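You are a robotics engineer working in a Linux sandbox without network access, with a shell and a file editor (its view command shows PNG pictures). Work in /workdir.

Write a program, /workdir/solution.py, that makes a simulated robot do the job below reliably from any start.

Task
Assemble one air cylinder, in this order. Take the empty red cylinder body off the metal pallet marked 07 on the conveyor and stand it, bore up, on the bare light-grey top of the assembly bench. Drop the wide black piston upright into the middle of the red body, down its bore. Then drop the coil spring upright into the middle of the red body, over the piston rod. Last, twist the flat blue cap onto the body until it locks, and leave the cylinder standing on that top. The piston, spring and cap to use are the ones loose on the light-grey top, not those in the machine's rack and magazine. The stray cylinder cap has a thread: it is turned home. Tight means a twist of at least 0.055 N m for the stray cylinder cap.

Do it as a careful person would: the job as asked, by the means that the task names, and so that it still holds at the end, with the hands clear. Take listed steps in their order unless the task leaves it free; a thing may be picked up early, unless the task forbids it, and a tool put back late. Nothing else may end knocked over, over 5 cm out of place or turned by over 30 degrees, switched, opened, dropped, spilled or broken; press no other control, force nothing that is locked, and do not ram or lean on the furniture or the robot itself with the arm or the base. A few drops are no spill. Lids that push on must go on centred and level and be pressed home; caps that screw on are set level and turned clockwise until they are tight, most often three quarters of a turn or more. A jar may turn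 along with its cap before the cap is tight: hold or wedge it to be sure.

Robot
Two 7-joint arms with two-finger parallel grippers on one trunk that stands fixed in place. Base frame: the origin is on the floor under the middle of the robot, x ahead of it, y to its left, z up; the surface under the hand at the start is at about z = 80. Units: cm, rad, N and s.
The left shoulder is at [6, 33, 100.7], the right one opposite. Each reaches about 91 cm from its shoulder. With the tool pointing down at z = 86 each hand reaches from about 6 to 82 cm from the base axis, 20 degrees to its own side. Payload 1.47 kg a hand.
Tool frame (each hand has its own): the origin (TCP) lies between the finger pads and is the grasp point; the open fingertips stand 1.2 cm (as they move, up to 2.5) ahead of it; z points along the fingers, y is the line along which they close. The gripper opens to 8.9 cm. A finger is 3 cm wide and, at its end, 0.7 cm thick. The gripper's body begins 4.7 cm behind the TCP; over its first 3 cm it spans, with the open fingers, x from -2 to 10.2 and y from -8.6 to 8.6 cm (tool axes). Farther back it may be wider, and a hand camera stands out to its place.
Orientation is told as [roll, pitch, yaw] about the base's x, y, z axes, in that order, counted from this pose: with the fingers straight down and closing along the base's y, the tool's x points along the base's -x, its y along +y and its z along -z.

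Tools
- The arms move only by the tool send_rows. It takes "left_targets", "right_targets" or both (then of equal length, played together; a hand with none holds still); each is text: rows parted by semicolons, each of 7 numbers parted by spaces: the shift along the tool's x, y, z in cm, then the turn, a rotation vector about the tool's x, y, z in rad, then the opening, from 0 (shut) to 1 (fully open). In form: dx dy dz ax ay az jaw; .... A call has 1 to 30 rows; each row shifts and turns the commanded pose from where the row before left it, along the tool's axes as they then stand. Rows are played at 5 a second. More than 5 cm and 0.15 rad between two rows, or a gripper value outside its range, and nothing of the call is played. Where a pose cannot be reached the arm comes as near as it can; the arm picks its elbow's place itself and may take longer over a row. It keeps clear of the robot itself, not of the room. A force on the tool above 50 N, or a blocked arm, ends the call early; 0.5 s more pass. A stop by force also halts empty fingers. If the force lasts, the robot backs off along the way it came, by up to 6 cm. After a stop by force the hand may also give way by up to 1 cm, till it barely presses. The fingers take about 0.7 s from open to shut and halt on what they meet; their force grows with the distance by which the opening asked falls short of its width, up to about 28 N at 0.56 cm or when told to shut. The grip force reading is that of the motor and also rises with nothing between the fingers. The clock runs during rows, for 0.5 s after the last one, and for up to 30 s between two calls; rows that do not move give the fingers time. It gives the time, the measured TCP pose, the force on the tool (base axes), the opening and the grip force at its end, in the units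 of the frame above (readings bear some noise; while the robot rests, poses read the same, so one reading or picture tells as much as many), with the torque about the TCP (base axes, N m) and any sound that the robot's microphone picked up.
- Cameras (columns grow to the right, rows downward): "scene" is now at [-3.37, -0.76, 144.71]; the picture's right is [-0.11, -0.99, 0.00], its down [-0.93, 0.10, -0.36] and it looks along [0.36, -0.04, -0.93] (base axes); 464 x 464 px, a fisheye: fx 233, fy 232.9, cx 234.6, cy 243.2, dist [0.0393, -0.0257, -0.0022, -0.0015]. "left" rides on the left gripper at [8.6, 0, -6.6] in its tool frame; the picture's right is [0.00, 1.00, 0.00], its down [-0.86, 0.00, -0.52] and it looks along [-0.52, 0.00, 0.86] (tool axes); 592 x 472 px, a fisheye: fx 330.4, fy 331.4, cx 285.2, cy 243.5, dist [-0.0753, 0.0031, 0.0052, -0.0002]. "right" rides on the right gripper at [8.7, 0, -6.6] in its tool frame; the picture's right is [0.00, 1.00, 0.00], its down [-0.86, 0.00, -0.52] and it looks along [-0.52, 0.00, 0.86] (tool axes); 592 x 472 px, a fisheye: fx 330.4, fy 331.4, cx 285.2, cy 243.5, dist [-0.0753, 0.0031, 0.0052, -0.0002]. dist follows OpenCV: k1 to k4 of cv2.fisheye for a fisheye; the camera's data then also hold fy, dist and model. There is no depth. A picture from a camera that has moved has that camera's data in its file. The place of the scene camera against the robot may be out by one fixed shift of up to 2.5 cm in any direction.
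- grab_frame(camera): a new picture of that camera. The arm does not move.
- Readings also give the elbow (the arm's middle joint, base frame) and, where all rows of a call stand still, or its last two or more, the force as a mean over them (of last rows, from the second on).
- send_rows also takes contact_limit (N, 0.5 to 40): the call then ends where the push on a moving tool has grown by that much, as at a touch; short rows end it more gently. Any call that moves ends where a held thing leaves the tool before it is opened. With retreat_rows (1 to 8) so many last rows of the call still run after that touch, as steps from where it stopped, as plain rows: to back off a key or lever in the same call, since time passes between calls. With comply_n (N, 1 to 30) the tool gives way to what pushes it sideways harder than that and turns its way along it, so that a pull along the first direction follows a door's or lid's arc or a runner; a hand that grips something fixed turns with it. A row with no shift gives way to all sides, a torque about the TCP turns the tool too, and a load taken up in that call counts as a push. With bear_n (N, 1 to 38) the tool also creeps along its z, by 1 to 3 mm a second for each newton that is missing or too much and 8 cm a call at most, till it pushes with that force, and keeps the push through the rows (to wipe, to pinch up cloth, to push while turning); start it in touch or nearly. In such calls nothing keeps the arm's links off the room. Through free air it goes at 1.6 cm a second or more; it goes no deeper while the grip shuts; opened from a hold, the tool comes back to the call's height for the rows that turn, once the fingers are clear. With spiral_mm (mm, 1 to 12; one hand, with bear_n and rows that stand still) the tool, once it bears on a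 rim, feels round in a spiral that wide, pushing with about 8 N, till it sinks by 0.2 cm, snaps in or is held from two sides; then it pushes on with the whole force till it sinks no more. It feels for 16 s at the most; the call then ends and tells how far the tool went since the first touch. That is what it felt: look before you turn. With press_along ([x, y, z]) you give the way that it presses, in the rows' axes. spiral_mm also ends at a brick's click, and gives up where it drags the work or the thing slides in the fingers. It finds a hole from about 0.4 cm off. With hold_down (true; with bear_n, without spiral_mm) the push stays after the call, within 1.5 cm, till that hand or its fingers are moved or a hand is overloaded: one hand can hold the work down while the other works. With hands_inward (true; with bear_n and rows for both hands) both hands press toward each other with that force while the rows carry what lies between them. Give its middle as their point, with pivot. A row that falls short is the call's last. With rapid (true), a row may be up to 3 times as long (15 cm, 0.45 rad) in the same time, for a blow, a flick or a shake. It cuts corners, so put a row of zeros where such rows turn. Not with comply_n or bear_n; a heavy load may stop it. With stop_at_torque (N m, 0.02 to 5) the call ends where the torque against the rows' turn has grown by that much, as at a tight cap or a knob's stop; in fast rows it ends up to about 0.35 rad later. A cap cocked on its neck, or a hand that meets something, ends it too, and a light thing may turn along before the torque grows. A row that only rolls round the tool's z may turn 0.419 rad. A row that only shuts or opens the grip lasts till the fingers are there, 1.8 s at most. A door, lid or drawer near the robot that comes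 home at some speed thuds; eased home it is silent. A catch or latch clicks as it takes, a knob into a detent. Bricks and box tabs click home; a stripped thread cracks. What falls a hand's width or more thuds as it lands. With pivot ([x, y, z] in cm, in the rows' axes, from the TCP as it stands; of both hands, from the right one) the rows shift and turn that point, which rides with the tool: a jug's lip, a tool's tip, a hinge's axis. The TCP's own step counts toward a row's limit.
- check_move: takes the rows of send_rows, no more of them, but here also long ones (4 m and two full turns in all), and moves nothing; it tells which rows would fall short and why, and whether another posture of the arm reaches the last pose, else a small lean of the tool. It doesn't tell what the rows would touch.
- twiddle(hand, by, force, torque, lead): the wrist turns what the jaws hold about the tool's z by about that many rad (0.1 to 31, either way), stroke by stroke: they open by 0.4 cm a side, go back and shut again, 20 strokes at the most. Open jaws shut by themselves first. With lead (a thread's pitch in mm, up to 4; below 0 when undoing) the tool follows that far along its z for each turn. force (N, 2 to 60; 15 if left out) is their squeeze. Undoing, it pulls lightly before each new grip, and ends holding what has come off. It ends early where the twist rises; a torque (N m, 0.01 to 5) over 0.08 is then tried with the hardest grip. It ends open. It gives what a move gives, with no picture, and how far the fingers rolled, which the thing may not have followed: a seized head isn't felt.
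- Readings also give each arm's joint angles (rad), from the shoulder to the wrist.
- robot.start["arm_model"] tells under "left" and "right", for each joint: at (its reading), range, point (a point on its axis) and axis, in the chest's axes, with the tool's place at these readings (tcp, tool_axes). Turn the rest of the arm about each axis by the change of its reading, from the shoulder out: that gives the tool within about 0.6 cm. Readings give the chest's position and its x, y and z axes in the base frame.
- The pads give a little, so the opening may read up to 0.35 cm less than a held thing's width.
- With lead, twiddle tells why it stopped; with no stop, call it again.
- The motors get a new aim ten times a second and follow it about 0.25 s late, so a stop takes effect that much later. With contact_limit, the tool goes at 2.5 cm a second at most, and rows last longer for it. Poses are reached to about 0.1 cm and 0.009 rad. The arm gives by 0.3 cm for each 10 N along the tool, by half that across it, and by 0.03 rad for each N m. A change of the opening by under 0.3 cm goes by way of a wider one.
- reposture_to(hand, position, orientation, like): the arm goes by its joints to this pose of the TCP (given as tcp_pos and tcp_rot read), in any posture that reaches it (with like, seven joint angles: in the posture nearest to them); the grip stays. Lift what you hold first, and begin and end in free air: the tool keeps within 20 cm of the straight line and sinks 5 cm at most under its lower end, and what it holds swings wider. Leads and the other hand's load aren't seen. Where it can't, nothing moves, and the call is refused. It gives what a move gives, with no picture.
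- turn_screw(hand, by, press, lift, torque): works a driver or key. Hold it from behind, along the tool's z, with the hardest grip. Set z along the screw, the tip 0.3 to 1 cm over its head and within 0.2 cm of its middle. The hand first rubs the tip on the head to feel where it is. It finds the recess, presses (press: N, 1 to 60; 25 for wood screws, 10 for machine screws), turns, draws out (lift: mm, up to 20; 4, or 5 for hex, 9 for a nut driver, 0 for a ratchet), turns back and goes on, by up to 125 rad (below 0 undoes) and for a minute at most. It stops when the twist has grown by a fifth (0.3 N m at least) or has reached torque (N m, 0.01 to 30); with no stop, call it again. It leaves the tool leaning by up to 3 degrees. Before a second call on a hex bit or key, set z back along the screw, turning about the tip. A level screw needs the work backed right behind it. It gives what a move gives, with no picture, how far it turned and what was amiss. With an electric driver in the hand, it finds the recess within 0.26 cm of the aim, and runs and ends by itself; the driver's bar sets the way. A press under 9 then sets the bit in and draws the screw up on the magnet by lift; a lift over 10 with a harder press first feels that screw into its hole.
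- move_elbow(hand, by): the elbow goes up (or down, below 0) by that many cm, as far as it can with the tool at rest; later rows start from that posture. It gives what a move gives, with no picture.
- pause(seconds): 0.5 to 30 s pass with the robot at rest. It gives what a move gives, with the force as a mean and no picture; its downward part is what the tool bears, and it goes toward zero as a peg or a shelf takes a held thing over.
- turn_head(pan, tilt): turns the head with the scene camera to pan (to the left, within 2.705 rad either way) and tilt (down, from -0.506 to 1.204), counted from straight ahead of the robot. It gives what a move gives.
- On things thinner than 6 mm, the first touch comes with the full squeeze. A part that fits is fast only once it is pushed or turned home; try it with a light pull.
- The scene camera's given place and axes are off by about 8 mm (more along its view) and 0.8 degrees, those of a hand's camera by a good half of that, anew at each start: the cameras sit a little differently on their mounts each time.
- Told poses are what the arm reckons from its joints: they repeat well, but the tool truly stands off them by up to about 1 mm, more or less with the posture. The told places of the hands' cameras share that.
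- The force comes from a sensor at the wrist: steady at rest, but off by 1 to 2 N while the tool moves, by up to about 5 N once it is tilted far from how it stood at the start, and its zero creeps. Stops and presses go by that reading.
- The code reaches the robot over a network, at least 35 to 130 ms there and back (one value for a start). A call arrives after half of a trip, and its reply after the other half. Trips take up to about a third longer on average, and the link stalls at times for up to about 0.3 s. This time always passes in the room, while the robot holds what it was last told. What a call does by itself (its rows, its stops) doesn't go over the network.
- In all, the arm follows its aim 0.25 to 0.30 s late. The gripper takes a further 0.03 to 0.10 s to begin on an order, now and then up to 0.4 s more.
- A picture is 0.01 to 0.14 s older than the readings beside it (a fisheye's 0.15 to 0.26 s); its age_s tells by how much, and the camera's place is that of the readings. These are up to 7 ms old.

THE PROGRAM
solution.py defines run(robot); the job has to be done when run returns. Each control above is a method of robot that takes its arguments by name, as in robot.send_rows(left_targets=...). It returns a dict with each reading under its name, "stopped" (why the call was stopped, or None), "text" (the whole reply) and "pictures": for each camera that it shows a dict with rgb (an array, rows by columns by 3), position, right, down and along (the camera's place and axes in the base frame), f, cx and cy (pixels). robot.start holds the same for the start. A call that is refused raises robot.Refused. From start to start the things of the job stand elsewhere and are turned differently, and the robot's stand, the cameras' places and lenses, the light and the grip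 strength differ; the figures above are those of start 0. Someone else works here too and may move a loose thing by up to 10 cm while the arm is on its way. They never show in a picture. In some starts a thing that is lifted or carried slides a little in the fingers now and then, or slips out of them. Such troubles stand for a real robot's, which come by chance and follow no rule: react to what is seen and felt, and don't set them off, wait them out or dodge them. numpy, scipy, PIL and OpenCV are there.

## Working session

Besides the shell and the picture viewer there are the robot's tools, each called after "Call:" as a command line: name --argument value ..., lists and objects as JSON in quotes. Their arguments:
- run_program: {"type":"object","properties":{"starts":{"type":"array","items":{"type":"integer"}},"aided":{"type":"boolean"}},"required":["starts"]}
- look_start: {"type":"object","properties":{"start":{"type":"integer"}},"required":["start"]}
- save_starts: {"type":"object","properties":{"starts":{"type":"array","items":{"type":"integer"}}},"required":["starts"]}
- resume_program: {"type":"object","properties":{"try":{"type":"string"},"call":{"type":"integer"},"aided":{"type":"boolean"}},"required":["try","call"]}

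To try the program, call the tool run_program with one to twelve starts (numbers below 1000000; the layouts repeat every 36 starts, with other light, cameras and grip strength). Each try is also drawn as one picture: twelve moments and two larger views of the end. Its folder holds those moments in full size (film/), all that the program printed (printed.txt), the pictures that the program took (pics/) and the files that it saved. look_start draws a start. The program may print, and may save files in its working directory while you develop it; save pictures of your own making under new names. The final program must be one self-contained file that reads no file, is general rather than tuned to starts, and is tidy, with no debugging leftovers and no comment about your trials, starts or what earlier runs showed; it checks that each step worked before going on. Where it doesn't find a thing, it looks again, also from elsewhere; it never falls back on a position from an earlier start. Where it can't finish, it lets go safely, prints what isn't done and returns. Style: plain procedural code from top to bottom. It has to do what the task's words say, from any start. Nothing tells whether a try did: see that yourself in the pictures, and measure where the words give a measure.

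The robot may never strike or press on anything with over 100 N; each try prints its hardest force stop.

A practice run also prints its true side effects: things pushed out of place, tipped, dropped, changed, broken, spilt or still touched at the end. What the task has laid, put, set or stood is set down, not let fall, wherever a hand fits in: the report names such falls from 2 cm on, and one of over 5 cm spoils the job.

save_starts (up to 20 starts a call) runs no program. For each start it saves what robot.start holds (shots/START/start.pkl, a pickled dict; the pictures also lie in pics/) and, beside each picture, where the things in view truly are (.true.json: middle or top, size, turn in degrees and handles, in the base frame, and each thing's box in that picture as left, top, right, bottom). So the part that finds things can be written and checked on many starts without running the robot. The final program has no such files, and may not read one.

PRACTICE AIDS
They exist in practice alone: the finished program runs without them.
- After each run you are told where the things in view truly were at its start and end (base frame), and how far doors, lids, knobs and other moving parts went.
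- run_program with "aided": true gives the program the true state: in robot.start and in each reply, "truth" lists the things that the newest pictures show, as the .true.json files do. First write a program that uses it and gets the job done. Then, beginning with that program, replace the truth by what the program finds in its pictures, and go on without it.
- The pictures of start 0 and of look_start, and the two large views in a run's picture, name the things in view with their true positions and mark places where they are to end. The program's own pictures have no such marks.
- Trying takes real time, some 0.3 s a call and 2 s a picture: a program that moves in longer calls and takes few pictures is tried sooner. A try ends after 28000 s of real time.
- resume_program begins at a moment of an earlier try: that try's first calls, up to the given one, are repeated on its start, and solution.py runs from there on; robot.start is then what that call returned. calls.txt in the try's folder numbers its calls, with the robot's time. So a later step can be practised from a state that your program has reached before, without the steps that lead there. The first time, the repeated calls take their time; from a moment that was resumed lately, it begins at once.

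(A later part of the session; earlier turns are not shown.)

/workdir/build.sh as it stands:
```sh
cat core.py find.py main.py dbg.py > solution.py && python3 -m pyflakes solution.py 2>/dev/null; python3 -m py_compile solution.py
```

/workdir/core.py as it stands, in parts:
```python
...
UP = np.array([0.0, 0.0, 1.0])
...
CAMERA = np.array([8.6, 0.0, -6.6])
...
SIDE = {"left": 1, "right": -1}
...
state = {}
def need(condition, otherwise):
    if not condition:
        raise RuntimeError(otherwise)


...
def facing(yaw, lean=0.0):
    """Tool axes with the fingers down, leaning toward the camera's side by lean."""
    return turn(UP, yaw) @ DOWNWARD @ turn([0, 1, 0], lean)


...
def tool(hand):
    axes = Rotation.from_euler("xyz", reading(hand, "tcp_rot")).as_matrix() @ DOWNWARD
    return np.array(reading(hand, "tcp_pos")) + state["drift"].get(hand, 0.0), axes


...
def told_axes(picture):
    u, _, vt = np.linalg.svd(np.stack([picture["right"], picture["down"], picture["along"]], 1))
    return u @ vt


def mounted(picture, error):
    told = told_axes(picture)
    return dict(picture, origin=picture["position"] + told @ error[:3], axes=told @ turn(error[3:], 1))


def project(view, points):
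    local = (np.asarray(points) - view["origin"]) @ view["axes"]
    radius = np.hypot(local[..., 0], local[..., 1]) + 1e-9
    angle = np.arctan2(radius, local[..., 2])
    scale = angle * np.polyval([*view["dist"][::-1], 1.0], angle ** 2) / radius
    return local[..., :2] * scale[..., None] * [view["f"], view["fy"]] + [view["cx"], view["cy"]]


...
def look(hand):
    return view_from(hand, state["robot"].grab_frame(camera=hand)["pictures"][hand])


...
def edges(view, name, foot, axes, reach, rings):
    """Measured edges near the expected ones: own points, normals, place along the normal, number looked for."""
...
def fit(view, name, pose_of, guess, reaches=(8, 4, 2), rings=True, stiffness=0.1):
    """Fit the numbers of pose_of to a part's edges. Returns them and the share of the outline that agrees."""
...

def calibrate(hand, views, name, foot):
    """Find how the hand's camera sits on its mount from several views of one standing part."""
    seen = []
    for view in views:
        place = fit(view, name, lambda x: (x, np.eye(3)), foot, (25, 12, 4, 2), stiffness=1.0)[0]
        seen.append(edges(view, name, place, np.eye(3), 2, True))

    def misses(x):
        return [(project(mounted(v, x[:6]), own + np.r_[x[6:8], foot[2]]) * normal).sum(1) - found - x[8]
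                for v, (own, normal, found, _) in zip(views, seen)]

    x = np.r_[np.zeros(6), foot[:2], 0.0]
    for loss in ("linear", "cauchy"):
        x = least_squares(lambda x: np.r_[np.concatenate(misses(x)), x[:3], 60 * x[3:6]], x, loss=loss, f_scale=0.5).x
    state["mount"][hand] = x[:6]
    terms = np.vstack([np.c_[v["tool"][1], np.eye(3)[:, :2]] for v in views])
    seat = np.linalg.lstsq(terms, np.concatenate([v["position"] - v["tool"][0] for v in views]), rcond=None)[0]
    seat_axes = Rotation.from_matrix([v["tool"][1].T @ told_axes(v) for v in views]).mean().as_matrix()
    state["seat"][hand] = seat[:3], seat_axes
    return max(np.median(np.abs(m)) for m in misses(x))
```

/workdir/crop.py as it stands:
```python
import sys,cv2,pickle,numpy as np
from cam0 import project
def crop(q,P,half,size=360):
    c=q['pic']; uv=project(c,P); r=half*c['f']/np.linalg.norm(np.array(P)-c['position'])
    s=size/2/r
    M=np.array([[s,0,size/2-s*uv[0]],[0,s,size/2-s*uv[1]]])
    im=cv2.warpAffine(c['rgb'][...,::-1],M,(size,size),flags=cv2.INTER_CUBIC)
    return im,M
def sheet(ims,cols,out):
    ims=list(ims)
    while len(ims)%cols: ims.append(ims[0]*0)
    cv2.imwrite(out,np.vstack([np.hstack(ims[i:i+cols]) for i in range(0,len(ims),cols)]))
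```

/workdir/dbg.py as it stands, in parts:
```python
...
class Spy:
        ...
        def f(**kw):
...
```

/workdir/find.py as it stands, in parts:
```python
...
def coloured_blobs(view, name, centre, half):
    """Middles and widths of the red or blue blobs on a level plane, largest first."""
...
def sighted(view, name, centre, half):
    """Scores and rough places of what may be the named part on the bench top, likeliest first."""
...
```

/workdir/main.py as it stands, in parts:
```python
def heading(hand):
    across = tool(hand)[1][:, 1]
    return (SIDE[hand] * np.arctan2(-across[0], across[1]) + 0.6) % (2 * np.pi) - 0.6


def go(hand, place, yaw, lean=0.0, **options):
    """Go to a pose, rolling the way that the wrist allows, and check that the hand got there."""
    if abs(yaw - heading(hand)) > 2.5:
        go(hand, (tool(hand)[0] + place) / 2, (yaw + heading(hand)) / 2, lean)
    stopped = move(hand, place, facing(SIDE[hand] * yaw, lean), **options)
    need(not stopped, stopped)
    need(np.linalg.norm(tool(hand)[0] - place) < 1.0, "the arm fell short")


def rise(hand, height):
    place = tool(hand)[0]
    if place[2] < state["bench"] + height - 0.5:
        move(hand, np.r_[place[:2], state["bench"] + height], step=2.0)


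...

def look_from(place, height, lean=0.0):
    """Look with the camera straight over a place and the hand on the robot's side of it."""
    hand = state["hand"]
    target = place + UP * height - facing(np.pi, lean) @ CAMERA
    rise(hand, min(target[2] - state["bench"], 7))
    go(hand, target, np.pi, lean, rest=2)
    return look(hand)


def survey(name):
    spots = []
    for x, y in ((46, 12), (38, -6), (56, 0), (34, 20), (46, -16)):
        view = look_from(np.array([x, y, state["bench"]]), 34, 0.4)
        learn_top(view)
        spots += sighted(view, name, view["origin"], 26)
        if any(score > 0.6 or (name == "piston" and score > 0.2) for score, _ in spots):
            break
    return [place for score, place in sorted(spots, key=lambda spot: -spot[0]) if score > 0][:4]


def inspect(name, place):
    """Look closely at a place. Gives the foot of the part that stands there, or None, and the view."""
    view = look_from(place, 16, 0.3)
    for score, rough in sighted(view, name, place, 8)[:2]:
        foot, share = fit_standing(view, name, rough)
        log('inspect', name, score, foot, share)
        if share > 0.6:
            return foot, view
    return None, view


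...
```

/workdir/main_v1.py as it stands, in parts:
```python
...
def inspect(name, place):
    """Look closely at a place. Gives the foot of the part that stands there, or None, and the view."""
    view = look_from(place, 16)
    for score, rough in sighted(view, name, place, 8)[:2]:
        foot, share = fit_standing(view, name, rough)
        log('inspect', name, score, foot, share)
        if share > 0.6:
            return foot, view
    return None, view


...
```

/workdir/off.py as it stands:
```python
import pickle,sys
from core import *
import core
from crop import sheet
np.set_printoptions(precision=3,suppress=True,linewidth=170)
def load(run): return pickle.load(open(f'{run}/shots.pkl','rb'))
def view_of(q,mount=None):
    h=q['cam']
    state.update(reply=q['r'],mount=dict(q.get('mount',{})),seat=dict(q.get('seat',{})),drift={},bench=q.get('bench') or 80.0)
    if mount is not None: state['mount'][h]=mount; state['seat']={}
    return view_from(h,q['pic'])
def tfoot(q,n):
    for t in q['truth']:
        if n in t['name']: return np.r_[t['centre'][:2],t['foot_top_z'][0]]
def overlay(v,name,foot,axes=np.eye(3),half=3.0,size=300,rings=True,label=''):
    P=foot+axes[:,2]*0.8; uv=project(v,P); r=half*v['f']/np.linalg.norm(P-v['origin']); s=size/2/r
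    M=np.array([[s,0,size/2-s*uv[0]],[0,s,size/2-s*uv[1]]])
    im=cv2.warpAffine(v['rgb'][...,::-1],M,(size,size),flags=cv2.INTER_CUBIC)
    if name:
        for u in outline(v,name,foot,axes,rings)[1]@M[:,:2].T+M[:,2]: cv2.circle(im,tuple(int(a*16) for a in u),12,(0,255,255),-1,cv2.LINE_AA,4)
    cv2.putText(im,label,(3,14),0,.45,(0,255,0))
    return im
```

View /workdir/v/a.png

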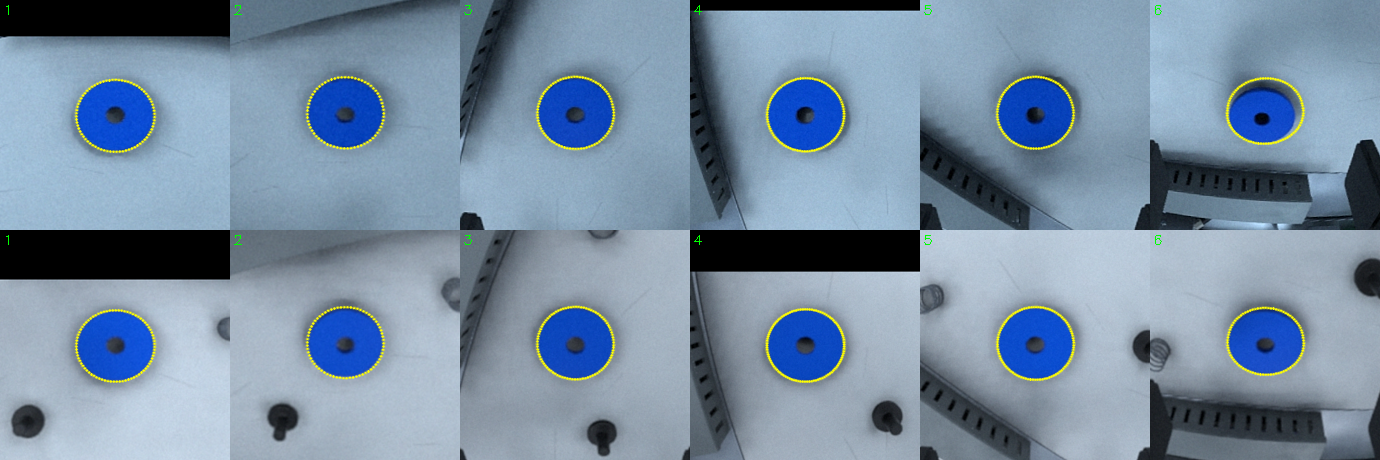

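```bash
cd /workdir; cat > o3.py <<'EOF'
from off import *
import glob,core
exec(open('find.py').read())
def calib(views,name,foot,w):
    seen=[]
    for view in views:
        light=(view["rgb"].astype(np.float32)/255)**2.2; light/=np.median(light[view["free"]],axis=0)
        view['cap']=light@np.array(w,np.float32)
        rough=coloured_blobs(view,name,foot+UP*0.7,6)[0][0]-UP*0.7
        place=fit(view,name,lambda x:(x,np.eye(3)),rough,(8,4,2),stiffness=1.0)[0]
        seen.append(edges(view,name,place,np.eye(3),2,True))
    def misses(x):
        return [(project(mounted(v,x[:6]),own+np.r_[x[6:8],foot[2]])*normal).sum(1)-found-x[8] for v,(own,normal,found,_) in zip(views,seen)]
    x=np.r_[np.zeros(6),foot[:2],0.0]
    for loss in ("linear","cauchy"):
        x=least_squares(lambda x:np.r_[np.concatenate(misses(x)),x[:3],60*x[3:6]],x,loss=loss,f_scale=0.5).x
    return x,[np.median(np.abs(m)) for m in misses(x)]
for run in sorted(glob.glob('runs/016_*')):
    S=load(run)
    for w in ([-1,0,0],[-1,0,1],[0,-1,1],[-.5,-.5,1]):
        V=[view_of(S[i]) for i in range(2,7)]; t=tfoot(S[2],'cap'); t[2]=S[2]['bench']
        x,m=calib(V,'cap',t,w); x[3:6]*=100; x[6:8]-=t[:2]
        print(run[9:],w,x.round(2),np.round(m,2))
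EOF
python3 o3.py
```

```text
start14 [-1, 0, 0] [ 0.2   0.   -0.52 -0.71  1.43 -0.11  0.05  0.07 -0.08] [0.25 0.23 0.15 0.21 0.13]
start14 [-1, 0, 1] [ 0.33 -0.15 -0.32 -1.27  0.72 -0.16  0.01  0.09  0.67] [0.54 0.85 0.18 0.16 0.39]
start14 [0, -1, 1] [ 0.28 -0.1  -0.3  -0.8   1.02 -0.04  0.02  0.08  1.11] [ 0.47  0.57  0.28  0.31 14.67]
start14 [-0.5, -0.5, 1] [ 0.29 -0.2  -0.28 -1.46  0.94  0.36 -0.    0.08  1.06] [0.59 0.87 0.25 0.26 0.46]
start15 [-1, 0, 0] [-0.09  0.04  0.02 -0.9   0.07 -0.13 -0.04  0.08 -0.03] [0.08 0.14 0.08 0.12 0.14]
start15 [-1, 0, 1] [-0.12 -0.25  0.25 -2.09  0.23  1.26 -0.09  0.07  1.25] [0.39 0.47 0.11 0.32 0.38]
start15 [0, -1, 1] [-0.14 -0.18  0.23 -1.63  0.3   1.01 -0.07  0.06  1.42] [0.38 0.33 0.21 0.32 0.45]
start15 [-0.5, -0.5, 1] [-0.14 -0.22  0.24 -1.92  0.32  1.25 -0.08  0.06  1.32] [0.43 0.42 0.14 0.32 0.41]
start18 [-1, 0, 0] [-0.12  0.24  0.12 -0.73  0.34 -0.18  0.02  0.04  0.07] [0.16 0.1  0.11 0.2  0.17]
start18 [-1, 0, 1] [-0.06  0.01  0.35 -1.56  0.14  0.08 -0.04  0.05  1.35] [0.29 0.47 0.25 0.21 0.63]
start18 [0, -1, 1] [-0.1   0.14  0.3  -0.86  0.33 -0.1  -0.02  0.05  1.42] [0.36 0.41 0.18 0.25 0.52]
start18 [-0.5, -0.5, 1] [-0.08  0.09  0.32 -1.11  0.22 -0.18 -0.02  0.05  1.36] [0.33 0.45 0.19 0.27 0.61]
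start21 [-1, 0, 0] [ 0.14  0.09  0.06 -0.09  0.53  0.05 -0.14 -0.1  -0.03] [0.18 0.17 0.12 1.37 0.2 ]
start21 [-1, 0, 1] [-0.08  0.01  0.25  0.1   1.73  0.32 -0.09 -0.14  0.91] [0.43 0.36 0.14 0.25 0.98]
start21 [0, -1, 1] [-0.09 -0.    0.26  0.05  1.81  0.57 -0.1  -0.14  1.14] [0.5  0.42 0.15 0.32 0.96]
start21 [-0.5, -0.5, 1] [-0.09  0.    0.25  0.1   1.79  0.46 -0.09 -0.14  1.  ] [0.41 0.39 0.13 0.28 1.  ]
start24 [-1, 0, 0] [ 0.04  0.27  0.44 -1.14  0.52  0.18 -0.09  0.08 -0.13] [0.13 0.17 0.12 0.23 0.11]
start24 [-1, 0, 1] [ 0.07  0.18  0.55 -1.37  0.31  0.67 -0.11  0.09  0.67] [0.46 0.4  0.12 0.3  0.41]
start24 [0, -1, 1] [ 0.08  0.18  0.57 -1.31  0.26  0.66 -0.11  0.09  0.98] [0.32 0.41 0.14 0.33 0.44]
start24 [-0.5, -0.5, 1] [ 0.08  0.18  0.57 -1.37  0.22  0.62 -0.11  0.09  0.83] [0.35 0.42 0.13 0.32 0.43]
start26 [-1, 0, 0] [ 0.76 -0.11  0.08  0.27 -0.43  0.4   0.03 -0.02  0.11] [0.14 0.14 0.14 0.25 0.19]
start26 [-1, 0, 1] [ 0.81 -0.28  0.3  -0.28 -0.67  0.34  0.01 -0.02  1.3 ] [0.66 0.47 0.13 0.24 0.76]
start26 [0, -1, 1] [ 0.78 -0.26  0.32 -0.08 -0.51  0.34  0.02 -0.02  1.68] [0.47 0.36 0.21 0.44 0.67]
start26 [-0.5, -0.5, 1] [ 0.76 -0.29  0.32 -0.25 -0.39  0.51  0.01 -0.02  1.56] [0.55 0.43 0.16 0.32 0.76]
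start3 [-1, 0, 0] [ 0.39 -0.23 -0.55 -0.61  0.81  0.27 -0.1  -0.02 -0.11] [0.11 0.12 0.15 0.25 0.19]
start3 [-1, 0, 1] [ 0.74 -0.46 -0.37 -1.58 -0.89 -1.83 -0.14  0.01  0.67] [0.32 0.59 0.14 0.28  nan]
start3 [0, -1, 1] [ 0.67 -0.41 -0.4  -1.27 -0.5  -1.51 -0.13 -0.    0.9 ] [0.28 0.38 0.24 0.34  nan]
start3 [-0.5, -0.5, 1] [ 0.7  -0.45 -0.38 -1.49 -0.68 -1.58 -0.14  0.    0.81] [0.32 0.46 0.19 0.32  nan]
start4 [-1, 0, 0] [-0.03 -0.12 -1.37 -0.4  -1.52 -0.29 -0.03 -0.13 -0.14] [0.1  0.13 0.14 0.15 0.14]
start4 [-1, 0, 1] [ 0.19 -0.67 -0.98 -3.03 -2.79 -0.51 -0.05 -0.14  1.78] [0.93 0.43 0.23 0.48 0.33]
start4 [0, -1, 1] [ 0.1  -0.2  -1.2  -0.47 -2.18 -0.31 -0.04 -0.12  0.95] [ 0.26  0.48  0.2   0.5  12.15]
start4 [-0.5, -0.5, 1] [ 0.13 -0.63 -1.01 -2.8  -2.41 -0.35 -0.05 -0.14  1.77] [0.98 0.34 0.22 0.48 0.36]
numpy/_core/fromnumeric.py:3860: RuntimeWarning: Mean of empty slice.
  return _methods._mean(a, axis=axis, dtype=dtype,
numpy/_core/_methods.py:144: RuntimeWarning: invalid value encountered in scalar divide
  ret = ret.dtype.type(ret / rcount)
```

```bash
cd /workdir; sed -n 10,22p runs/016_start21/log.txt | cut -c1-200; grep -o '"age_s[^,]*' runs/016_start21/pics/0[012]*_left.json | tr '\n' ' '; python3 - <<'EOF'
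from off import *
S=load('runs/016_start21')
for i in list(range(2,7))+list(range(9,14)):
    q=S[i]; v=view_of(q); P,A=tool('left')
    print(i,q['tag'],A.T@(q['pic']['position']-P),Rotation.from_matrix(A.T@told_axes(q['pic'])).as_rotvec(),q['pic'].get('age_s'), np.round(q['r']['left_joint angles'],2))
EOF
```

```text
  #10 pic 1 prepare
  #11 20.2 send l [48.46, -2.08, 91.0] [0.002, 0.003, 2.899] F [-0.1, 0.0, 0.0] T [-0.01, -0.01, 0.0] g 8.84 0.1 
  #12 pic 2 tune_camera
  #13 22.8 send l [47.16, 0.53, 88.01] [0.0, -0.002, 2.004] F [0.2, -0.2, 0.0] T [0.02, 0.03, 0.0] g 8.84 0.1 
  #14 pic 3 tune_camera
  #15 25.0 send l [49.64, 4.77, 86.97] [0.0, -0.002, 1.396] F [0.1, 0.0, 0.0] T [0.01, 0.01, 0.0] g 8.84 0.1 
  #16 pic 4 tune_camera
  #17 27.2 send l [51.54, 0.41, 87.04] [0.0, 0.004, 0.703] F [-0.1, -0.1, 0.0] T [0.02, -0.02, 0.0] g 8.84 0.0 
  #18 pic 5 tune_camera
  #19 29.3 send l [48.41, -2.1, 86.51] [0.0, 0.003, 0.101] F [0.2, -0.1, 0.0] T [0.01, 0.03, 0.01] g 8.84 0.1 
  #20 pic 6 tune_camera
calibrated 1.365070414901098 [ 0.139  0.093  0.057 -0.001  0.005  0.   ]
TROUBLE the views of the cap do not agree
runs/016_start21/pics/000_left.json:"age_s": 0.213} runs/016_start21/pics/005_left.json:"age_s": 0.195} runs/016_start21/pics/013_left.json:"age_s": 0.188} runs/016_start21/pics/015_left.json:"age_s": 0.202} runs/016_start21/pics/017_left.json:"age_s": 0.206} runs/016_start21/pics/020_left.json:"age_s": 0.197} runs/016_start21/pics/022_left.json:"age_s": 0.214} runs/016_start21/pics/024_left.json:"age_s": 0.185} 2 tune_camera [ 8.559  0.053 -6.604] [-0.426 -0.426  1.528] 0.202 [ 0.71  0.32 -0.02  1.8   0.01  1.02  0.44]
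3 tune_camera [ 8.656  0.076 -6.577] [-0.426 -0.425  1.53 ] 0.206 [ 0.58  0.28  0.09  1.95 -0.03  0.92 -0.45]
4 tune_camera [ 8.706  0.034 -6.607] [-0.426 -0.425  1.528] 0.197 [ 0.44  0.28  0.14  1.98 -0.05  0.88 -1.13]
5 tune_camera [ 8.701  0.05  -6.595] [-0.425 -0.426  1.529] 0.214 [ 0.44  0.4   0.2   1.8  -0.09  0.94 -1.76]
6 tune_camera [ 8.707 -0.024 -6.624] [-0.425 -0.424  1.528] 0.185 [ 0.4   0.4   0.32  1.85 -0.15  0.92 -2.25]
9 tune_camera [ 8.562  0.059 -6.613] [-0.426 -0.426  1.528] 0.192 [ 0.69  0.32  0.    1.8  -0.    1.02  0.45]
10 tune_camera [ 8.648  0.083 -6.59 ] [-0.427 -0.425  1.53 ] 0.186 [ 0.56  0.28  0.11  1.95 -0.04  0.92 -0.45]
11 tune_camera [ 8.705  0.09  -6.61 ] [-0.426 -0.425  1.529] 0.203 [ 0.42  0.28  0.16  1.98 -0.06  0.88 -1.12]
12 tune_camera [ 8.714  0.049 -6.61 ] [-0.425 -0.427  1.528] 0.207 [ 0.42  0.41  0.22  1.8  -0.11  0.94 -1.75]
13 tune_camera [ 8.729 -0.003 -6.627] [-0.425 -0.426  1.529] 0.211 [ 0.39  0.4   0.35  1.85 -0.17  0.92 -2.23]
```

```bash
cd /workdir; python3 - <<'EOF'
c=open('core.py').read()
c=c.replace('''def calibrate(hand, views, name, foot):
    """Find how the hand's camera sits on its mount from several views of one standing part."""
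    seen = []
    for view in views:
        place = fit(view, name, lambda x: (x, np.eye(3)), foot, (25, 12, 4, 2), stiffness=1.0)[0]
        seen.append(edges(view, name, place, np.eye(3), 2, True))
''','''def calibrate(hand, views, name, foot):
    """Find how the hand's camera sits on its mount from several views of one standing part."""
    seen = []
    for view in views:
        spots = sighted(view, name, foot, 6)
        need(spots, "the %s has been moved" % name)
        place, share = fit(view, name, lambda x: (x, np.eye(3)), spots[0][1], (10, 6, 4, 2), stiffness=1.0)
        need(share > 0.4, "the %s is not clear to see" % name)
        seen.append(edges(view, name, place, np.eye(3), 2, True))
''')
c=c.replace("    return max(np.median(np.abs(m)) for m in misses(x))","    return sorted(np.median(np.abs(m)) for m in misses(x))[-2]")
open('core.py','w').write(c)
m=open('main.py').read()
a=m.index('def look_from('); b=m.index('def survey(')
m=m[:a]+'''def look_from(place, height, lean=0.3):
    """Look with the camera straight over a place and the hand on the side where there is room."""
    hand = state["hand"]
    yaw = 0.1 if place[0] < 34 and height < 25 else np.pi
    target = place + UP * height - facing(SIDE[hand] * yaw, lean) @ CAMERA
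    rise(hand, min(target[2] - state["bench"], 7))
    go(hand, target, yaw, lean, slack=8.0, rest=2)
    return look(hand)


'''+m[b:]
m=m.replace('def go(hand, place, yaw, lean=0.0, **options):','def go(hand, place, yaw, lean=0.0, slack=1.0, **options):')
m=m.replace('''(yaw + heading(hand)) / 2, lean)''','''(yaw + heading(hand)) / 2, lean, 8.0)''')
m=m.replace('''place) < 1.0, "the arm fell short")''','''place) < slack, "the arm fell short")''')
m=m.replace("look_from(place, 16, 0.3)","look_from(place, 16)")
open('main.py','w').write(m)
EOF
sh build.sh; python3 - <<'EOF'
import json,numpy as np
o=[]
for s in range(36):
    T={}
    for c in ['scene','right','left']:
        for t in json.load(open(f'/workdir/shots/{s}/pics/000_{c}.true.json'))['things']: T[t['name'].split()[-1]]=t
    o.append('%d:'%s+'/'.join('%.0f,%.0f(%.0f)'%(*T[n]['centre'][:2],np.hypot(*(np.array(T[n]['centre'][:2])-[6,33]))) if n in T else '?' for n in('piston','spring')))
print('  '.join(o))
EOF
```

```text
0:50,2(53)/46,-7(56)  1:44,11(44)/40,-14(58)  2:34,12(35)/41,-10(56)  3:47,23(42)/30,15(30)  4:54,10(53)/27,16(27)  5:42,23(37)/50,18(47)  6:52,17(48)/48,19(44)  7:47,9(48)/52,4(55)  8:42,20(39)/39,-7(52)  9:38,-8(52)/32,-2(44)  10:35,27(30)/31,15(31)  11:38,18(35)/44,-10(57)  12:27,20(25)/37,-11(54)  13:49,8(50)/37,11(38)  14:53,4(56)/40,-0(48)  15:53,-7(62)/30,23(26)  16:37,2(44)/51,-12(64)  17:45,15(43)/36,18(33)  18:52,22(47)/54,5(56)  19:44,19(40)/57,11(55)  20:25,17(25)/33,1(42)  21:44,3(49)/50,-9(61)  22:46,0(52)/41,4(45)  23:30,23(26)/50,13(49)  24:52,16(50)/32,22(28)  25:44,7(46)/28,18(27)  26:59,23(54)/31,16(31)  27:49,5(52)/34,6(39)  28:44,3(48)/48,11(47)  29:44,7(46)/33,21(30)  30:31,12(33)/30,-0(41)  31:40,19(37)/48,14(47)  32:43,3(48)/28,18(27)  33:45,19(42)/47,-7(57)  34:58,20(53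)/34,12(35)  35:43,1(49)/39,2(45)
```

Call:
run_program --starts '[1015,1024,1001,1002,1003,1004,1005,1006,1009,1010,1012,1023]' --aided true

```text
start 1015: the program ran to its end; ended at 219 s after 155 calls; force stops 0; side effects: none; picture: runs/017_start1015/film.png
truly, at the start (base frame, cm): wide-bore cylinder body middle [64.8, 36.5, 98.1], turned -78.0 degrees; bench top top [36.5, -37.3, 80.0], turned -90.0 degrees; wide piston middle [47.2, 9.3, 81.0], turned -89.0 degrees; coil spring middle [52.2, 3.5, 80.7], turned -81.0 degrees; stray cylinder cap middle [48.5, -2.3, 80.4], turned -90.0 degrees
truly, at the end (base frame, cm): wide-bore cylinder body middle [35.6, -2.7, 81.2], turned -101.0 degrees; bench top top [36.5, -37.3, 80.0], turned -90.0 degrees; wide piston middle [35.5, -2.7, 81.3], turned -170.0 degrees; stray cylinder cap middle [35.6, -2.7, 82.5], turned -137.0 degrees; gauge lever middle [60.6, -47.3, 94.0], turned to -0.0 degrees (shut 0.0, open 55.0); right plug front thumb screw middle [63.4, -18.8, 86.0], turned to 0.0 degrees (shut 0.0, open 270.0); gauge zero key middle [66.0, -51.7, 96.1], slid to -0.0 (shut 0.0, open 0.3); right signal plug middle [65.7, -18.8, 85.1], turned -90.0 degrees; right signal cable middle [69.1, -16.1, 86.2]; right plug rear thumb screw middle [68.0, -18.8, 86.0], turned to 0.0 degrees (shut 0.0, open 270.0)
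truly, parts that move: gauge lever turns from 0 (shut) to 55 (open) degrees: -0 at the start, -0 to -0 on the way, -0 at the end; left plug front thumb screw turns from 0 (shut) to 270 (open) degrees: 0 at the start, 0 to 0 on the way, 0 at the end; left plug rear thumb screw turns from 0 (shut) to 270 (open) degrees: 0 at the start, 0 to 0 on the way, 0 at the end; right plug front thumb screw turns from 0 (shut) to 270 (open) degrees: 0 at the start, 0 to 0 on the way, 0 at the end; right plug rear thumb screw turns from 0 (shut) to 270 (open) degrees: 0 at the start, 0 to 0 on the way, 0 at the end; spring shuttle slides from 0 (shut) to 76 (open) mm: 0 at the start, 0 to 0 on the way, 0 at the end; stopper pin slides from 0 (shut) to 17 (open) mm: 0 at the start, 0 to 0 on the way, 0 at the end; left clamp knob turns from 0 (shut) to 90 (open) degrees: 0 at the start, 0 to 0 on the way, 0 at the end
drop_in: the body has been moved
done

start 1024: the program ran to its end; ended at 195 s after 129 calls; force stops 0; side effects: none; picture: runs/017_start1024/film.png
truly, at the start (base frame, cm): wide-bore cylinder body middle [64.8, 36.5, 98.1], turned -78.0 degrees; bench top top [36.5, -37.3, 80.0], turned -90.0 degrees; wide piston middle [36.7, 1.5, 81.0], turned 123.0 degrees; coil spring middle [51.0, -12.0, 80.7], turned -40.0 degrees; stray cylinder cap middle [48.5, -2.3, 80.4], turned -90.0 degrees
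truly, at the end (base frame, cm): wide-bore cylinder body middle [41.6, 8.4, 81.2], turned -97.0 degrees; bench top top [36.5, -37.3, 80.0], turned -90.0 degrees; wide piston middle [41.6, 8.4, 81.3], turned 106.0 degrees; stray cylinder cap middle [41.6, 8.4, 82.5], turned -133.0 degrees; gauge lever middle [60.6, -47.3, 94.0], turned to -0.0 degrees (shut 0.0, open 55.0); right plug front thumb screw middle [63.4, -18.8, 86.0], turned to 0.0 degrees (shut 0.0, open 270.0); gauge zero key middle [66.0, -51.7, 96.1], slid to -0.0 (shut 0.0, open 0.3); right signal plug middle [65.7, -18.8, 85.1], turned -90.0 degrees; right signal cable middle [69.1, -16.1, 86.2]
truly, parts that move: gauge lever turns from 0 (shut) to 55 (open) degrees: -0 at the start, -0 to -0 on the way, -0 at the end; right plug front thumb screw turns from 0 (shut) to 270 (open) degrees: 0 at the start, 0 to 0 on the way, 0 at the end; left plug front thumb screw turns from 0 (shut) to 270 (open) degrees: 0 at the start, 0 to 0 on the way, 0 at the end; left plug rear thumb screw turns from 0 (shut) to 270 (open) degrees: 0 at the start, 0 to 0 on the way, 0 at the end; right plug rear thumb screw turns from 0 (shut) to 270 (open) degrees: 0 at the start, 0 to 0 on the way, 0 at the end; spring shuttle slides from 0 (shut) to 76 (open) mm: 0 at the start, 0 to 0 on the way, 0 at the end; right clamp knob turns from 0 (shut) to 90 (open) degrees: 0 at the start, 0 to 0 on the way, 0 at the end; left clamp knob turns from 0 (shut) to 90 (open) degrees: 0 at the start, 0 to 0 on the way, 0 at the end
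done

start 1001: the program ran to its end; ended at 180 s after 123 calls; force stops 0; side effects: none; picture: runs/017_start1001/film.png
truly, at the start (base frame, cm): wide-bore cylinder body middle [64.7, 36.5, 98.1], turned -78.0 degrees; bench top top [36.5, -37.3, 80.0], turned -90.0 degrees; wide piston middle [44.2, 7.0, 81.0], turned -112.0 degrees; coil spring middle [33.3, 21.1, 80.7], turned -104.0 degrees; workpiece pallet middle [70.5, 39.8, 95.4], turned -90.0 degrees; stray cylinder cap middle [48.5, -2.3, 80.4], turned -90.0 degrees; left signal plug middle [65.7, 16.7, 85.1], turned -90.0 degrees
truly, at the end (base frame, cm): bench top top [36.5, -37.3, 80.0], turned -90.0 degrees; wide piston middle [40.7, 14.1, 81.3], turned -133.0 degrees; stray cylinder cap middle [40.7, 14.1, 82.5], turned -11.0 degrees; left signal plug middle [65.7, 16.7, 85.1], turned -90.0 degrees; left signal cable middle [69.0, 20.1, 85.8]; gauge lever middle [60.7, -47.2, 94.0], turned to -0.0 degrees (shut 0.0, open 55.0); gauge zero key middle [66.0, -51.7, 96.1], slid to -0.0 (shut 0.0, open 0.3); workpiece pallet middle [70.5, 39.8, 95.4], turned -90.0 degrees
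truly, parts that move: gauge lever turns from 0 (shut) to 55 (open) degrees: -0 at the start, -0 to -0 on the way, -0 at the end; gauge zero key slides from 0 (shut) to 3 (open) mm: -0 at the start, -0 to -0 on the way, -0 at the end; right plug front thumb screw turns from 0 (shut) to 270 (open) degrees: 0 at the start, 0 to 0 on the way, 0 at the end; left plug front thumb screw turns from 0 (shut) to 270 (open) degrees: 0 at the start, 0 to 0 on the way, 0 at the end; left plug rear thumb screw turns from 0 (shut) to 270 (open) degrees: 0 at the start, 0 to 0 on the way, 0 at the end; right plug rear thumb screw turns from 0 (shut) to 270 (open) degrees: 0 at the start, 0 to 0 on the way, 0 at the end; spring shuttle slides from 0 (shut) to 76 (open) mm: 0 at the start, 0 to 0 on the way, 0 at the end; left clamp knob turns from 0 (shut) to 90 (open) degrees: 0 at the start, 0 to 0 on the way, 0 at the end
done

start 1002: the program ran to its end; ended at 180 s after 121 calls; force stops 0; side effects: none; picture: runs/017_start1002/film.png
truly, at the start (base frame, cm): wide-bore cylinder body middle [64.8, 36.5, 98.1], turned -78.0 degrees; bench top top [36.5, -37.3, 80.0], turned -90.0 degrees; wide piston middle [31.2, 12.0, 81.0], turned -10.0 degrees; coil spring middle [29.9, -0.5, 80.7], turned 98.0 degrees; stray cylinder cap middle [48.5, -2.3, 80.4], turned -90.0 degrees; right plug front thumb screw middle [63.4, -18.8, 86.0], turned to 0.0 degrees (shut 0.0, open 270.0); right signal cable middle [69.1, -16.1, 86.2]; right signal plug middle [65.7, -18.8, 85.1], turned -90.0 degrees; workpiece pallet middle [70.5, 39.8, 95.4], turned -90.0 degrees; left signal plug middle [65.7, 16.7, 85.1], turned -90.0 degrees
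truly, at the end (base frame, cm): wide-bore cylinder body middle [42.1, 7.5, 81.2], turned -101.0 degrees; bench top top [36.5, -37.3, 80.0], turned -90.0 degrees; wide piston middle [42.1, 7.5, 81.3], turned -31.0 degrees; stray cylinder cap middle [42.1, 7.5, 82.5], turned -126.0 degrees; gauge lever middle [60.6, -47.3, 94.0], turned to -0.0 degrees (shut 0.0, open 55.0); right plug front thumb screw middle [63.4, -18.8, 86.0], turned to 0.0 degrees (shut 0.0, open 270.0); gauge zero key middle [66.0, -51.7, 96.1], slid to -0.0 (shut 0.0, open 0.3); right signal plug middle [65.7, -18.8, 85.1], turned -90.0 degrees; right signal cable middle [69.1, -16.1, 86.2]; right plug rear thumb screw middle [68.0, -18.8, 86.0], turned to 0.0 degrees (shut 0.0, open 270.0)
truly, parts that move: right plug front thumb screw turns from 0 (shut) to 270 (open) degrees: 0 at the start, 0 to 0 on the way, 0 at the end; gauge lever turns from 0 (shut) to 55 (open) degrees: -0 at the start, -0 to -0 on the way, -0 at the end; gauge zero key slides from 0 (shut) to 3 (open) mm: -0 at the start, -0 to -0 on the way, -0 at the end; left plug front thumb screw turns from 0 (shut) to 270 (open) degrees: 0 at the start, 0 to 0 on the way, 0 at the end; left plug rear thumb screw turns from 0 (shut) to 270 (open) degrees: 0 at the start, 0 to 0 on the way, 0 at the end; right plug rear thumb screw turns from 0 (shut) to 270 (open) degrees: 0 at the start, 0 to 0 on the way, 0 at the end; spring shuttle slides from 0 (shut) to 76 (open) mm: 0 at the start, 0 to 0 on the way, 0 at the end; stopper pin slides from 0 (shut) to 17 (open) mm: 0 at the start, 0 to 0 on the way, 0 at the end
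done

start 1003: the program ran to its end; ended at 177 s after 118 calls; force stops 0; side effects: none; picture: runs/017_start1003/film.png
truly, at the start (base frame, cm): wide-bore cylinder body middle [69.8, 36.5, 98.1], turned -78.0 degrees; bench top top [41.5, -37.3, 80.0], turned -90.0 degrees; wide piston middle [40.0, 19.3, 81.0], turned -32.0 degrees; coil spring middle [48.5, 13.5, 80.7], turned 68.0 degrees
truly, at the end (base frame, cm): wide-bore cylinder body middle [41.9, 8.7, 81.2], turned -101.0 degrees; bench top top [41.5, -37.3, 80.0], turned -90.0 degrees; wide piston middle [41.9, 8.7, 81.3], turned -61.0 degrees; stray cylinder cap middle [41.9, 8.7, 82.5], turned -12.0 degrees; gauge lever middle [65.6, -47.3, 94.0], turned to -0.0 degrees (shut 0.0, open 55.0)
truly, parts that move: gauge lever turns from 0 (shut) to 55 (open) degrees: -0 at the start, -0 to -0 on the way, -0 at the end; left plug front thumb screw turns from 0 (shut) to 270 (open) degrees: 0 at the start, 0 to 0 on the way, 0 at the end; left plug rear thumb screw turns from 0 (shut) to 270 (open) degrees: 0 at the start, 0 to 0 on the way, 0 at the end; right plug front thumb screw turns from 0 (shut) to 270 (open) degrees: 0 at the start, 0 to 0 on the way, 0 at the end; right plug rear thumb screw turns from 0 (shut) to 270 (open) degrees: 0 at the start, 0 to 0 on the way, 0 at the end; spring shuttle slides from 0 (shut) to 76 (open) mm: 0 at the start, 0 to 0 on the way, 0 at the end; left clamp knob turns from 0 (shut) to 90 (open) degrees: 0 at the start, 0 to 0 on the way, 0 at the end; coupler strap slides from 0 (shut) to 8 (open) mm: 0 at the start, 0 to 0 on the way, 0 at the end
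done

start 1004: the program ran to its end; ended at 191 s after 124 calls; force stops 0; side effects: none; picture: runs/017_start1004/film.png
truly, at the start (base frame, cm): wide-bore cylinder body middle [64.7, 36.5, 98.1], turned -78.0 degrees; bench top top [36.5, -37.3, 80.0], turned -90.0 degrees; wide piston middle [43.3, 2.6, 81.0], turned -69.0 degrees; coil spring middle [27.9, 17.8, 80.7], turned 49.0 degrees; stray cylinder cap middle [48.5, -2.3, 80.4], turned -90.0 degrees
truly, at the end (base frame, cm): bench top top [36.5, -37.3, 80.0], turned -90.0 degrees; wide piston middle [42.4, 10.4, 81.3], turned -94.0 degrees; stray cylinder cap middle [42.4, 10.4, 82.5], turned -11.0 degrees; gauge lever middle [60.7, -47.2, 94.0], turned to -0.0 degrees (shut 0.0, open 55.0); right plug front thumb screw middle [63.4, -18.8, 86.0], turned to 0.0 degrees (shut 0.0, open 270.0); gauge zero key middle [66.0, -51.7, 96.1], slid to -0.0 (shut 0.0, open 0.3); right signal plug middle [65.7, -18.8, 85.1], turned -90.0 degrees; right signal cable middle [69.1, -16.1, 86.2]
truly, parts that move: gauge lever turns from 0 (shut) to 55 (open) degrees: -0 at the start, -0 to -0 on the way, -0 at the end; left plug front thumb screw turns from 0 (shut) to 270 (open) degrees: 0 at the start, 0 to 0 on the way, 0 at the end; left plug rear thumb screw turns from 0 (shut) to 270 (open) degrees: 0 at the start, 0 to 0 on the way, 0 at the end; right plug front thumb screw turns from 0 (shut) to 270 (open) degrees: 0 at the start, 0 to 0 on the way, 0 at the end; right plug rear thumb screw turns from 0 (shut) to 270 (open) degrees: 0 at the start, 0 to 0 on the way, 0 at the end; spring shuttle slides from 0 (shut) to 76 (open) mm: 0 at the start, 0 to 0 on the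 way, 0 at the end; stopper pin slides from 0 (shut) to 17 (open) mm: 0 at the start, 0 to 0 on the way, 0 at the end; left clamp knob turns from 0 (shut) to 90 (open) degrees: 0 at the start, 0 to 0 on the way, 0 at the end
done

start 1005: the program ran to its end; ended at 270 s after 202 calls; force stops 0; side effects: none; picture: runs/017_start1005/film.png
truly, at the start (base frame, cm): wide-bore cylinder body middle [64.7, 36.5, 98.1], turned -78.0 degrees; bench top top [36.5, -37.3, 80.0], turned -90.0 degrees; wide piston middle [45.4, 19.1, 81.0], turned 146.0 degrees; coil spring middle [47.0, -7.3, 80.7], turned 10.0 degrees; stray cylinder cap middle [48.5, -2.3, 80.4], turned -90.0 degrees
truly, at the end (base frame, cm): bench top top [36.5, -37.3, 80.0], turned -90.0 degrees; wide piston middle [42.2, 8.7, 81.3], turned 115.0 degrees; stray cylinder cap middle [42.2, 8.7, 82.5], turned -12.0 degrees; gauge lever middle [60.7, -47.2, 94.0], turned to -0.0 degrees (shut 0.0, open 55.0); right plug front thumb screw middle [63.4, -18.8, 86.0], turned to 0.0 degrees (shut 0.0, open 270.0); gauge zero key middle [66.0, -51.7, 96.1], slid to -0.0 (shut 0.0, open 0.3); right signal plug middle [65.7, -18.8, 85.1], turned -90.0 degrees; right signal cable middle [69.1, -16.1, 86.2]
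truly, parts that move: gauge lever turns from 0 (shut) to 55 (open) degrees: -0 at the start, -0 to -0 on the way, -0 at the end; left plug front thumb screw turns from 0 (shut) to 270 (open) degrees: 0 at the start, 0 to 0 on the way, 0 at the end; left plug rear thumb screw turns from 0 (shut) to 270 (open) degrees: 0 at the start, 0 to 0 on the way, 0 at the end; right plug front thumb screw turns from 0 (shut) to 270 (open) degrees: 0 at the start, 0 to 0 on the way, 0 at the end; right plug rear thumb screw turns from 0 (shut) to 270 (open) degrees: 0 at the start, 0 to 0 on the way, 0 at the end; spring shuttle slides from 0 (shut) to 76 (open) mm: 0 at the start, 0 to 0 on the way, 0 at the end; right clamp knob turns from 0 (shut) to 90 (open) degrees: 0 at the start, 0 to 0 on the way, 0 at the end; stopper pin slides from 0 (shut) to 17 (open) mm: 0 at the start, 0 to 0 on the way, 0 at the end
drop_in: the piston did not enter the bore
done

start 1006: the program ran to its end; ended at 189 s after 123 calls; force stops 0; side effects: none; picture: runs/017_start1006/film.png
truly, at the start (base frame, cm): wide-bore cylinder body middle [69.8, 36.5, 98.1], turned -78.0 degrees; bench top top [41.5, -37.3, 80.0], turned -90.0 degrees; wide piston middle [57.9, 20.2, 81.0], turned 169.0 degrees; coil spring middle [33.8, 11.8, 80.7], turned -27.0 degrees; stray cylinder cap middle [53.5, -2.3, 80.4], turned -90.0 degrees
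truly, at the end (base frame, cm): wide-bore cylinder body middle [42.4, 7.7, 81.2], turned -102.0 degrees; bench top top [41.5, -37.3, 80.0], turned -90.0 degrees; wide piston middle [42.4, 7.6, 81.3], turned -135.0 degrees; stray cylinder cap middle [42.4, 7.7, 82.5], turned -12.0 degrees; gauge lever middle [65.6, -47.3, 94.0], turned to -0.0 degrees (shut 0.0, open 55.0); right plug front thumb screw middle [68.4, -18.8, 86.0], turned to 0.0 degrees (shut 0.0, open 270.0)
truly, parts that move: gauge lever turns from 0 (shut) to 55 (open) degrees: -0 at the start, -0 to -0 on the way, -0 at the end; left plug front thumb screw turns from 0 (shut) to 270 (open) degrees: 0 at the start, 0 to 0 on the way, 0 at the end; left plug rear thumb screw turns from 0 (shut) to 270 (open) degrees: 0 at the start, 0 to 0 on the way, 0 at the end; right plug front thumb screw turns from 0 (shut) to 270 (open) degrees: 0 at the start, 0 to 0 on the way, 0 at the end; right plug rear thumb screw turns from 0 (shut) to 270 (open) degrees: 0 at the start, 0 to 0 on the way, 0 at the end; spring shuttle slides from 0 (shut) to 76 (open) mm: 0 at the start, 0 to 0 on the way, 0 at the end; left clamp knob turns from 0 (shut) to 90 (open) degrees: 0 at the start, 0 to 0 on the way, 0 at the end; coupler strap slides from 0 (shut) to 8 (open) mm: 0 at the start, 0 to 0 on the way, 0 at the end
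done

start 1009: the program ran to its end; ended at 185 s after 123 calls; force stops 0; side effects: none; picture: runs/017_start1009/film.png
truly, at the start (base frame, cm): wide-bore cylinder body middle [64.8, 36.5, 98.1], turned -78.0 degrees; bench top top [36.5, -37.3, 80.0], turned -90.0 degrees; wide piston middle [43.9, 11.2, 81.0], turned 154.0 degrees; coil spring middle [39.8, -14.1, 80.7], turned 161.0 degrees
truly, at the end (base frame, cm): wide-bore cylinder body middle [41.0, 2.8, 81.2], turned -102.0 degrees; bench top top [36.5, -37.3, 80.0], turned -90.0 degrees; wide piston middle [41.1, 2.7, 81.3], turned 133.0 degrees; stray cylinder cap middle [41.0, 2.8, 82.5], turned -12.0 degrees; gauge lever middle [60.6, -47.3, 94.0], turned to -0.0 degrees (shut 0.0, open 55.0); right plug front thumb screw middle [63.4, -18.8, 86.0], turned to 0.0 degrees (shut 0.0, open 270.0); right signal plug middle [65.7, -18.8, 85.1], turned -90.0 degrees; right signal cable middle [69.1, -16.1, 86.2]; right plug rear thumb screw middle [68.0, -18.8, 86.0], turned to 0.0 degrees (shut 0.0, open 270.0); gauge zero key middle [66.0, -51.7, 96.1], slid to -0.0 (shut 0.0, open 0.3)
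truly, parts that move: gauge lever turns from 0 (shut) to 55 (open) degrees: -0 at the start, -0 to -0 on the way, -0 at the end; right plug front thumb screw turns from 0 (shut) to 270 (open) degrees: 0 at the start, 0 to 0 on the way, 0 at the end; left plug front thumb screw turns from 0 (shut) to 270 (open) degrees: 0 at the start, 0 to 0 on the way, 0 at the end; left plug rear thumb screw turns from 0 (shut) to 270 (open) degrees: 0 at the start, 0 to 0 on the way, 0 at the end; right plug rear thumb screw turns from 0 (shut) to 270 (open) degrees: 0 at the start, 0 to 0 on the way, 0 at the end; spring shuttle slides from 0 (shut) to 76 (open) mm: 0 at the start, 0 to 0 on the way, 0 at the end; left clamp knob turns from 0 (shut) to 90 (open) degrees: 0 at the start, 0 to 0 on the way, 0 at the end; stopper pin slides from 0 (shut) to 17 (open) mm: 0 at the start, 0 to 0 on the way, 0 at the end
done

start 1010: the program ran to its end; ended at 178 s after 123 calls; force stops 0; side effects: none; picture: runs/017_start1010/film.png
truly, at the start (base frame, cm): wide-bore cylinder body middle [64.8, 36.5, 98.1], turned -78.0 degrees; bench top top [36.5, -37.3, 80.0], turned -90.0 degrees; wide piston middle [34.4, 11.8, 81.0], turned -77.0 degrees; coil spring middle [40.9, -10.4, 80.7], turned 163.0 degrees; stray cylinder cap middle [48.5, -2.3, 80.4], turned -90.0 degrees
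truly, at the end (base frame, cm): bench top top [36.5, -37.3, 80.0], turned -90.0 degrees; wide piston middle [42.5, 6.2, 81.3], turned -101.0 degrees; stray cylinder cap middle [42.5, 6.1, 82.5], turned -126.0 degrees; gauge lever middle [60.6, -47.3, 94.0], turned to -0.0 degrees (shut 0.0, open 55.0); right plug front thumb screw middle [63.4, -18.8, 86.0], turned to 0.0 degrees (shut 0.0, open 270.0); right signal plug middle [65.7, -18.8, 85.1], turned -90.0 degrees; right signal cable middle [69.1, -16.1, 86.2]; gauge zero key middle [66.0, -51.7, 96.1], slid to -0.0 (shut 0.0, open 0.3); right plug rear thumb screw middle [68.0, -18.8, 86.0], turned to 0.0 degrees (shut 0.0, open 270.0)
truly, parts that move: gauge lever turns from 0 (shut) to 55 (open) degrees: -0 at the start, -0 to -0 on the way, -0 at the end; left plug front thumb screw turns from 0 (shut) to 270 (open) degrees: 0 at the start, 0 to 0 on the way, 0 at the end; left plug rear thumb screw turns from 0 (shut) to 270 (open) degrees: 0 at the start, 0 to 0 on the way, 0 at the end; right plug front thumb screw turns from 0 (shut) to 270 (open) degrees: 0 at the start, 0 to 0 on the way, 0 at the end; right plug rear thumb screw turns from 0 (shut) to 270 (open) degrees: 0 at the start, 0 to 0 on the way, 0 at the end; spring shuttle slides from 0 (shut) to 76 (open) mm: 0 at the start, 0 to 0 on the way, 0 at the end; stopper pin slides from 0 (shut) to 17 (open) mm: 0 at the start, 0 to 0 on the way, 0 at the end; left clamp knob turns from 0 (shut) to 90 (open) degrees: 0 at the start, 0 to 0 on the way, 0 at the end
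done

start 1012: the program ran to its end; ended at 199 s after 132 calls; force stops 0; side effects: none; picture: runs/017_start1012/film.png
truly, at the start (base frame, cm): wide-bore cylinder body middle [64.7, 36.5, 98.1], turned -78.0 degrees; bench top top [36.5, -37.3, 80.0], turned -90.0 degrees; wide piston middle [54.1, 9.7, 81.0], turned 109.0 degrees; coil spring middle [27.0, 16.3, 80.7], turned -171.0 degrees; stray cylinder cap middle [48.5, -2.3, 80.4], turned -90.0 degrees; workpiece pallet middle [70.5, 39.8, 95.4], turned -90.0 degrees; left signal plug middle [65.7, 16.7, 85.1], turned -90.0 degrees; right signal plug middle [65.7, -18.8, 85.1], turned -90.0 degrees; right signal cable middle [69.1, -16.1, 86.2]
truly, at the end (base frame, cm): wide-bore cylinder body middle [41.9, 7.7, 81.2], turned -104.0 degrees; bench top top [36.5, -37.3, 80.0], turned -90.0 degrees; wide piston middle [41.8, 7.6, 81.3], turned 80.0 degrees; stray cylinder cap middle [41.9, 7.7, 82.5], turned -12.0 degrees; gauge lever middle [60.7, -47.2, 94.0], turned to -0.0 degrees (shut 0.0, open 55.0); right plug front thumb screw middle [63.4, -18.8, 86.0], turned to 0.0 degrees (shut 0.0, open 270.0); gauge zero key middle [66.0, -51.7, 96.1], slid to -0.0 (shut 0.0, open 0.3); right signal plug middle [65.7, -18.8, 85.1], turned -90.0 degrees; right signal cable middle [69.1, -16.1, 86.2]; right plug rear thumb screw middle [68.0, -18.8, 86.0], turned to 0.0 degrees (shut 0.0, open 270.0)
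truly, parts that move: gauge lever turns from 0 (shut) to 55 (open) degrees: -0 at the start, -0 to -0 on the way, -0 at the end; gauge zero key slides from 0 (shut) to 3 (open) mm: -0 at the start, -0 to -0 on the way, -0 at the end; left plug front thumb screw turns from 0 (shut) to 270 (open) degrees: 0 at the start, 0 to 0 on the way, 0 at the end; left plug rear thumb screw turns from 0 (shut) to 270 (open) degrees: 0 at the start, 0 to 0 on the way, 0 at the end; right plug front thumb screw turns from 0 (shut) to 270 (open) degrees: 0 at the start, 0 to 0 on the way, 0 at the end; right plug rear thumb screw turns from 0 (shut) to 270 (open) degrees: 0 at the start, 0 to 0 on the way, 0 at the end; spring shuttle slides from 0 (shut) to 76 (open) mm: 0 at the start, 0 to 0 on the way, 0 at the end; left clamp knob turns from 0 (shut) to 90 (open) degrees: 0 at the start, 0 to 0 on the way, 0 at the end
done

start 1023: the program ran to its end; ended at 298 s after 215 calls; force stops 0; side effects: spring tipped; picture: runs/017_start1023/film.png
truly, at the start (base frame, cm): wide-bore cylinder body middle [64.8, 36.5, 98.1], turned -78.0 degrees; bench top top [36.5, -37.3, 80.0], turned -90.0 degrees; wide piston middle [52.9, -7.2, 81.0], turned -65.0 degrees; coil spring middle [30.0, 23.0, 80.7], turned -173.0 degrees; stray cylinder cap middle [48.5, -2.3, 80.4], turned -90.0 degrees; right plug front thumb screw middle [63.4, -18.8, 86.0], turned to 0.0 degrees (shut 0.0, open 270.0)
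truly, at the end (base frame, cm): wide-bore cylinder body middle [38.9, 0.1, 81.2], turned -121.0 degrees; bench top top [36.5, -37.3, 80.0], turned -90.0 degrees; wide piston middle [38.9, 0.0, 81.3], turned -24.0 degrees; stray cylinder cap middle [38.9, 0.1, 82.5], turned -90.0 degrees; gauge lever middle [60.6, -47.3, 94.0], turned to -0.0 degrees (shut 0.0, open 55.0); right plug front thumb screw middle [63.4, -18.8, 86.0], turned to 0.0 degrees (shut 0.0, open 270.0); right signal plug middle [65.7, -18.8, 85.1], turned -90.0 degrees; right signal cable middle [69.1, -16.1, 86.2]; right plug rear thumb screw middle [68.0, -18.8, 86.0], turned to 0.0 degrees (shut 0.0, open 270.0); gauge zero key middle [66.0, -51.7, 96.1], slid to -0.0 (shut 0.0, open 0.3)
truly, parts that move: right plug front thumb screw turns from 0 (shut) to 270 (open) degrees: 0 at the start, 0 to 0 on the way, 0 at the end; gauge lever turns from 0 (shut) to 55 (open) degrees: -0 at the start, -0 to -0 on the way, -0 at the end; left plug front thumb screw turns from 0 (shut) to 270 (open) degrees: 0 at the start, 0 to 0 on the way, 0 at the end; left plug rear thumb screw turns from 0 (shut) to 270 (open) degrees: 0 at the start, 0 to 0 on the way, 0 at the end; right plug rear thumb screw turns from 0 (shut) to 270 (open) degrees: 0 at the start, 0 to 0 on the way, 0 at the end; spring shuttle slides from 0 (shut) to 76 (open) mm: 0 at the start, 0 to 0 on the way, 0 at the end; right clamp knob turns from 0 (shut) to 90 (open) degrees: 0 at the start, 0 to 0 on the way, 0 at the end; left clamp knob turns from 0 (shut) to 90 (open) degrees: 0 at the start, 0 to 0 on the way, 0 at the end
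stand_body: stopped in row 7 (left hand): the held thing left the tool; the comman
drop_in: the fingers did not reach the bench
drop_in: the piston is not to be seen on the bench top
drop_in: the spring slipped out of the fingers
done
```

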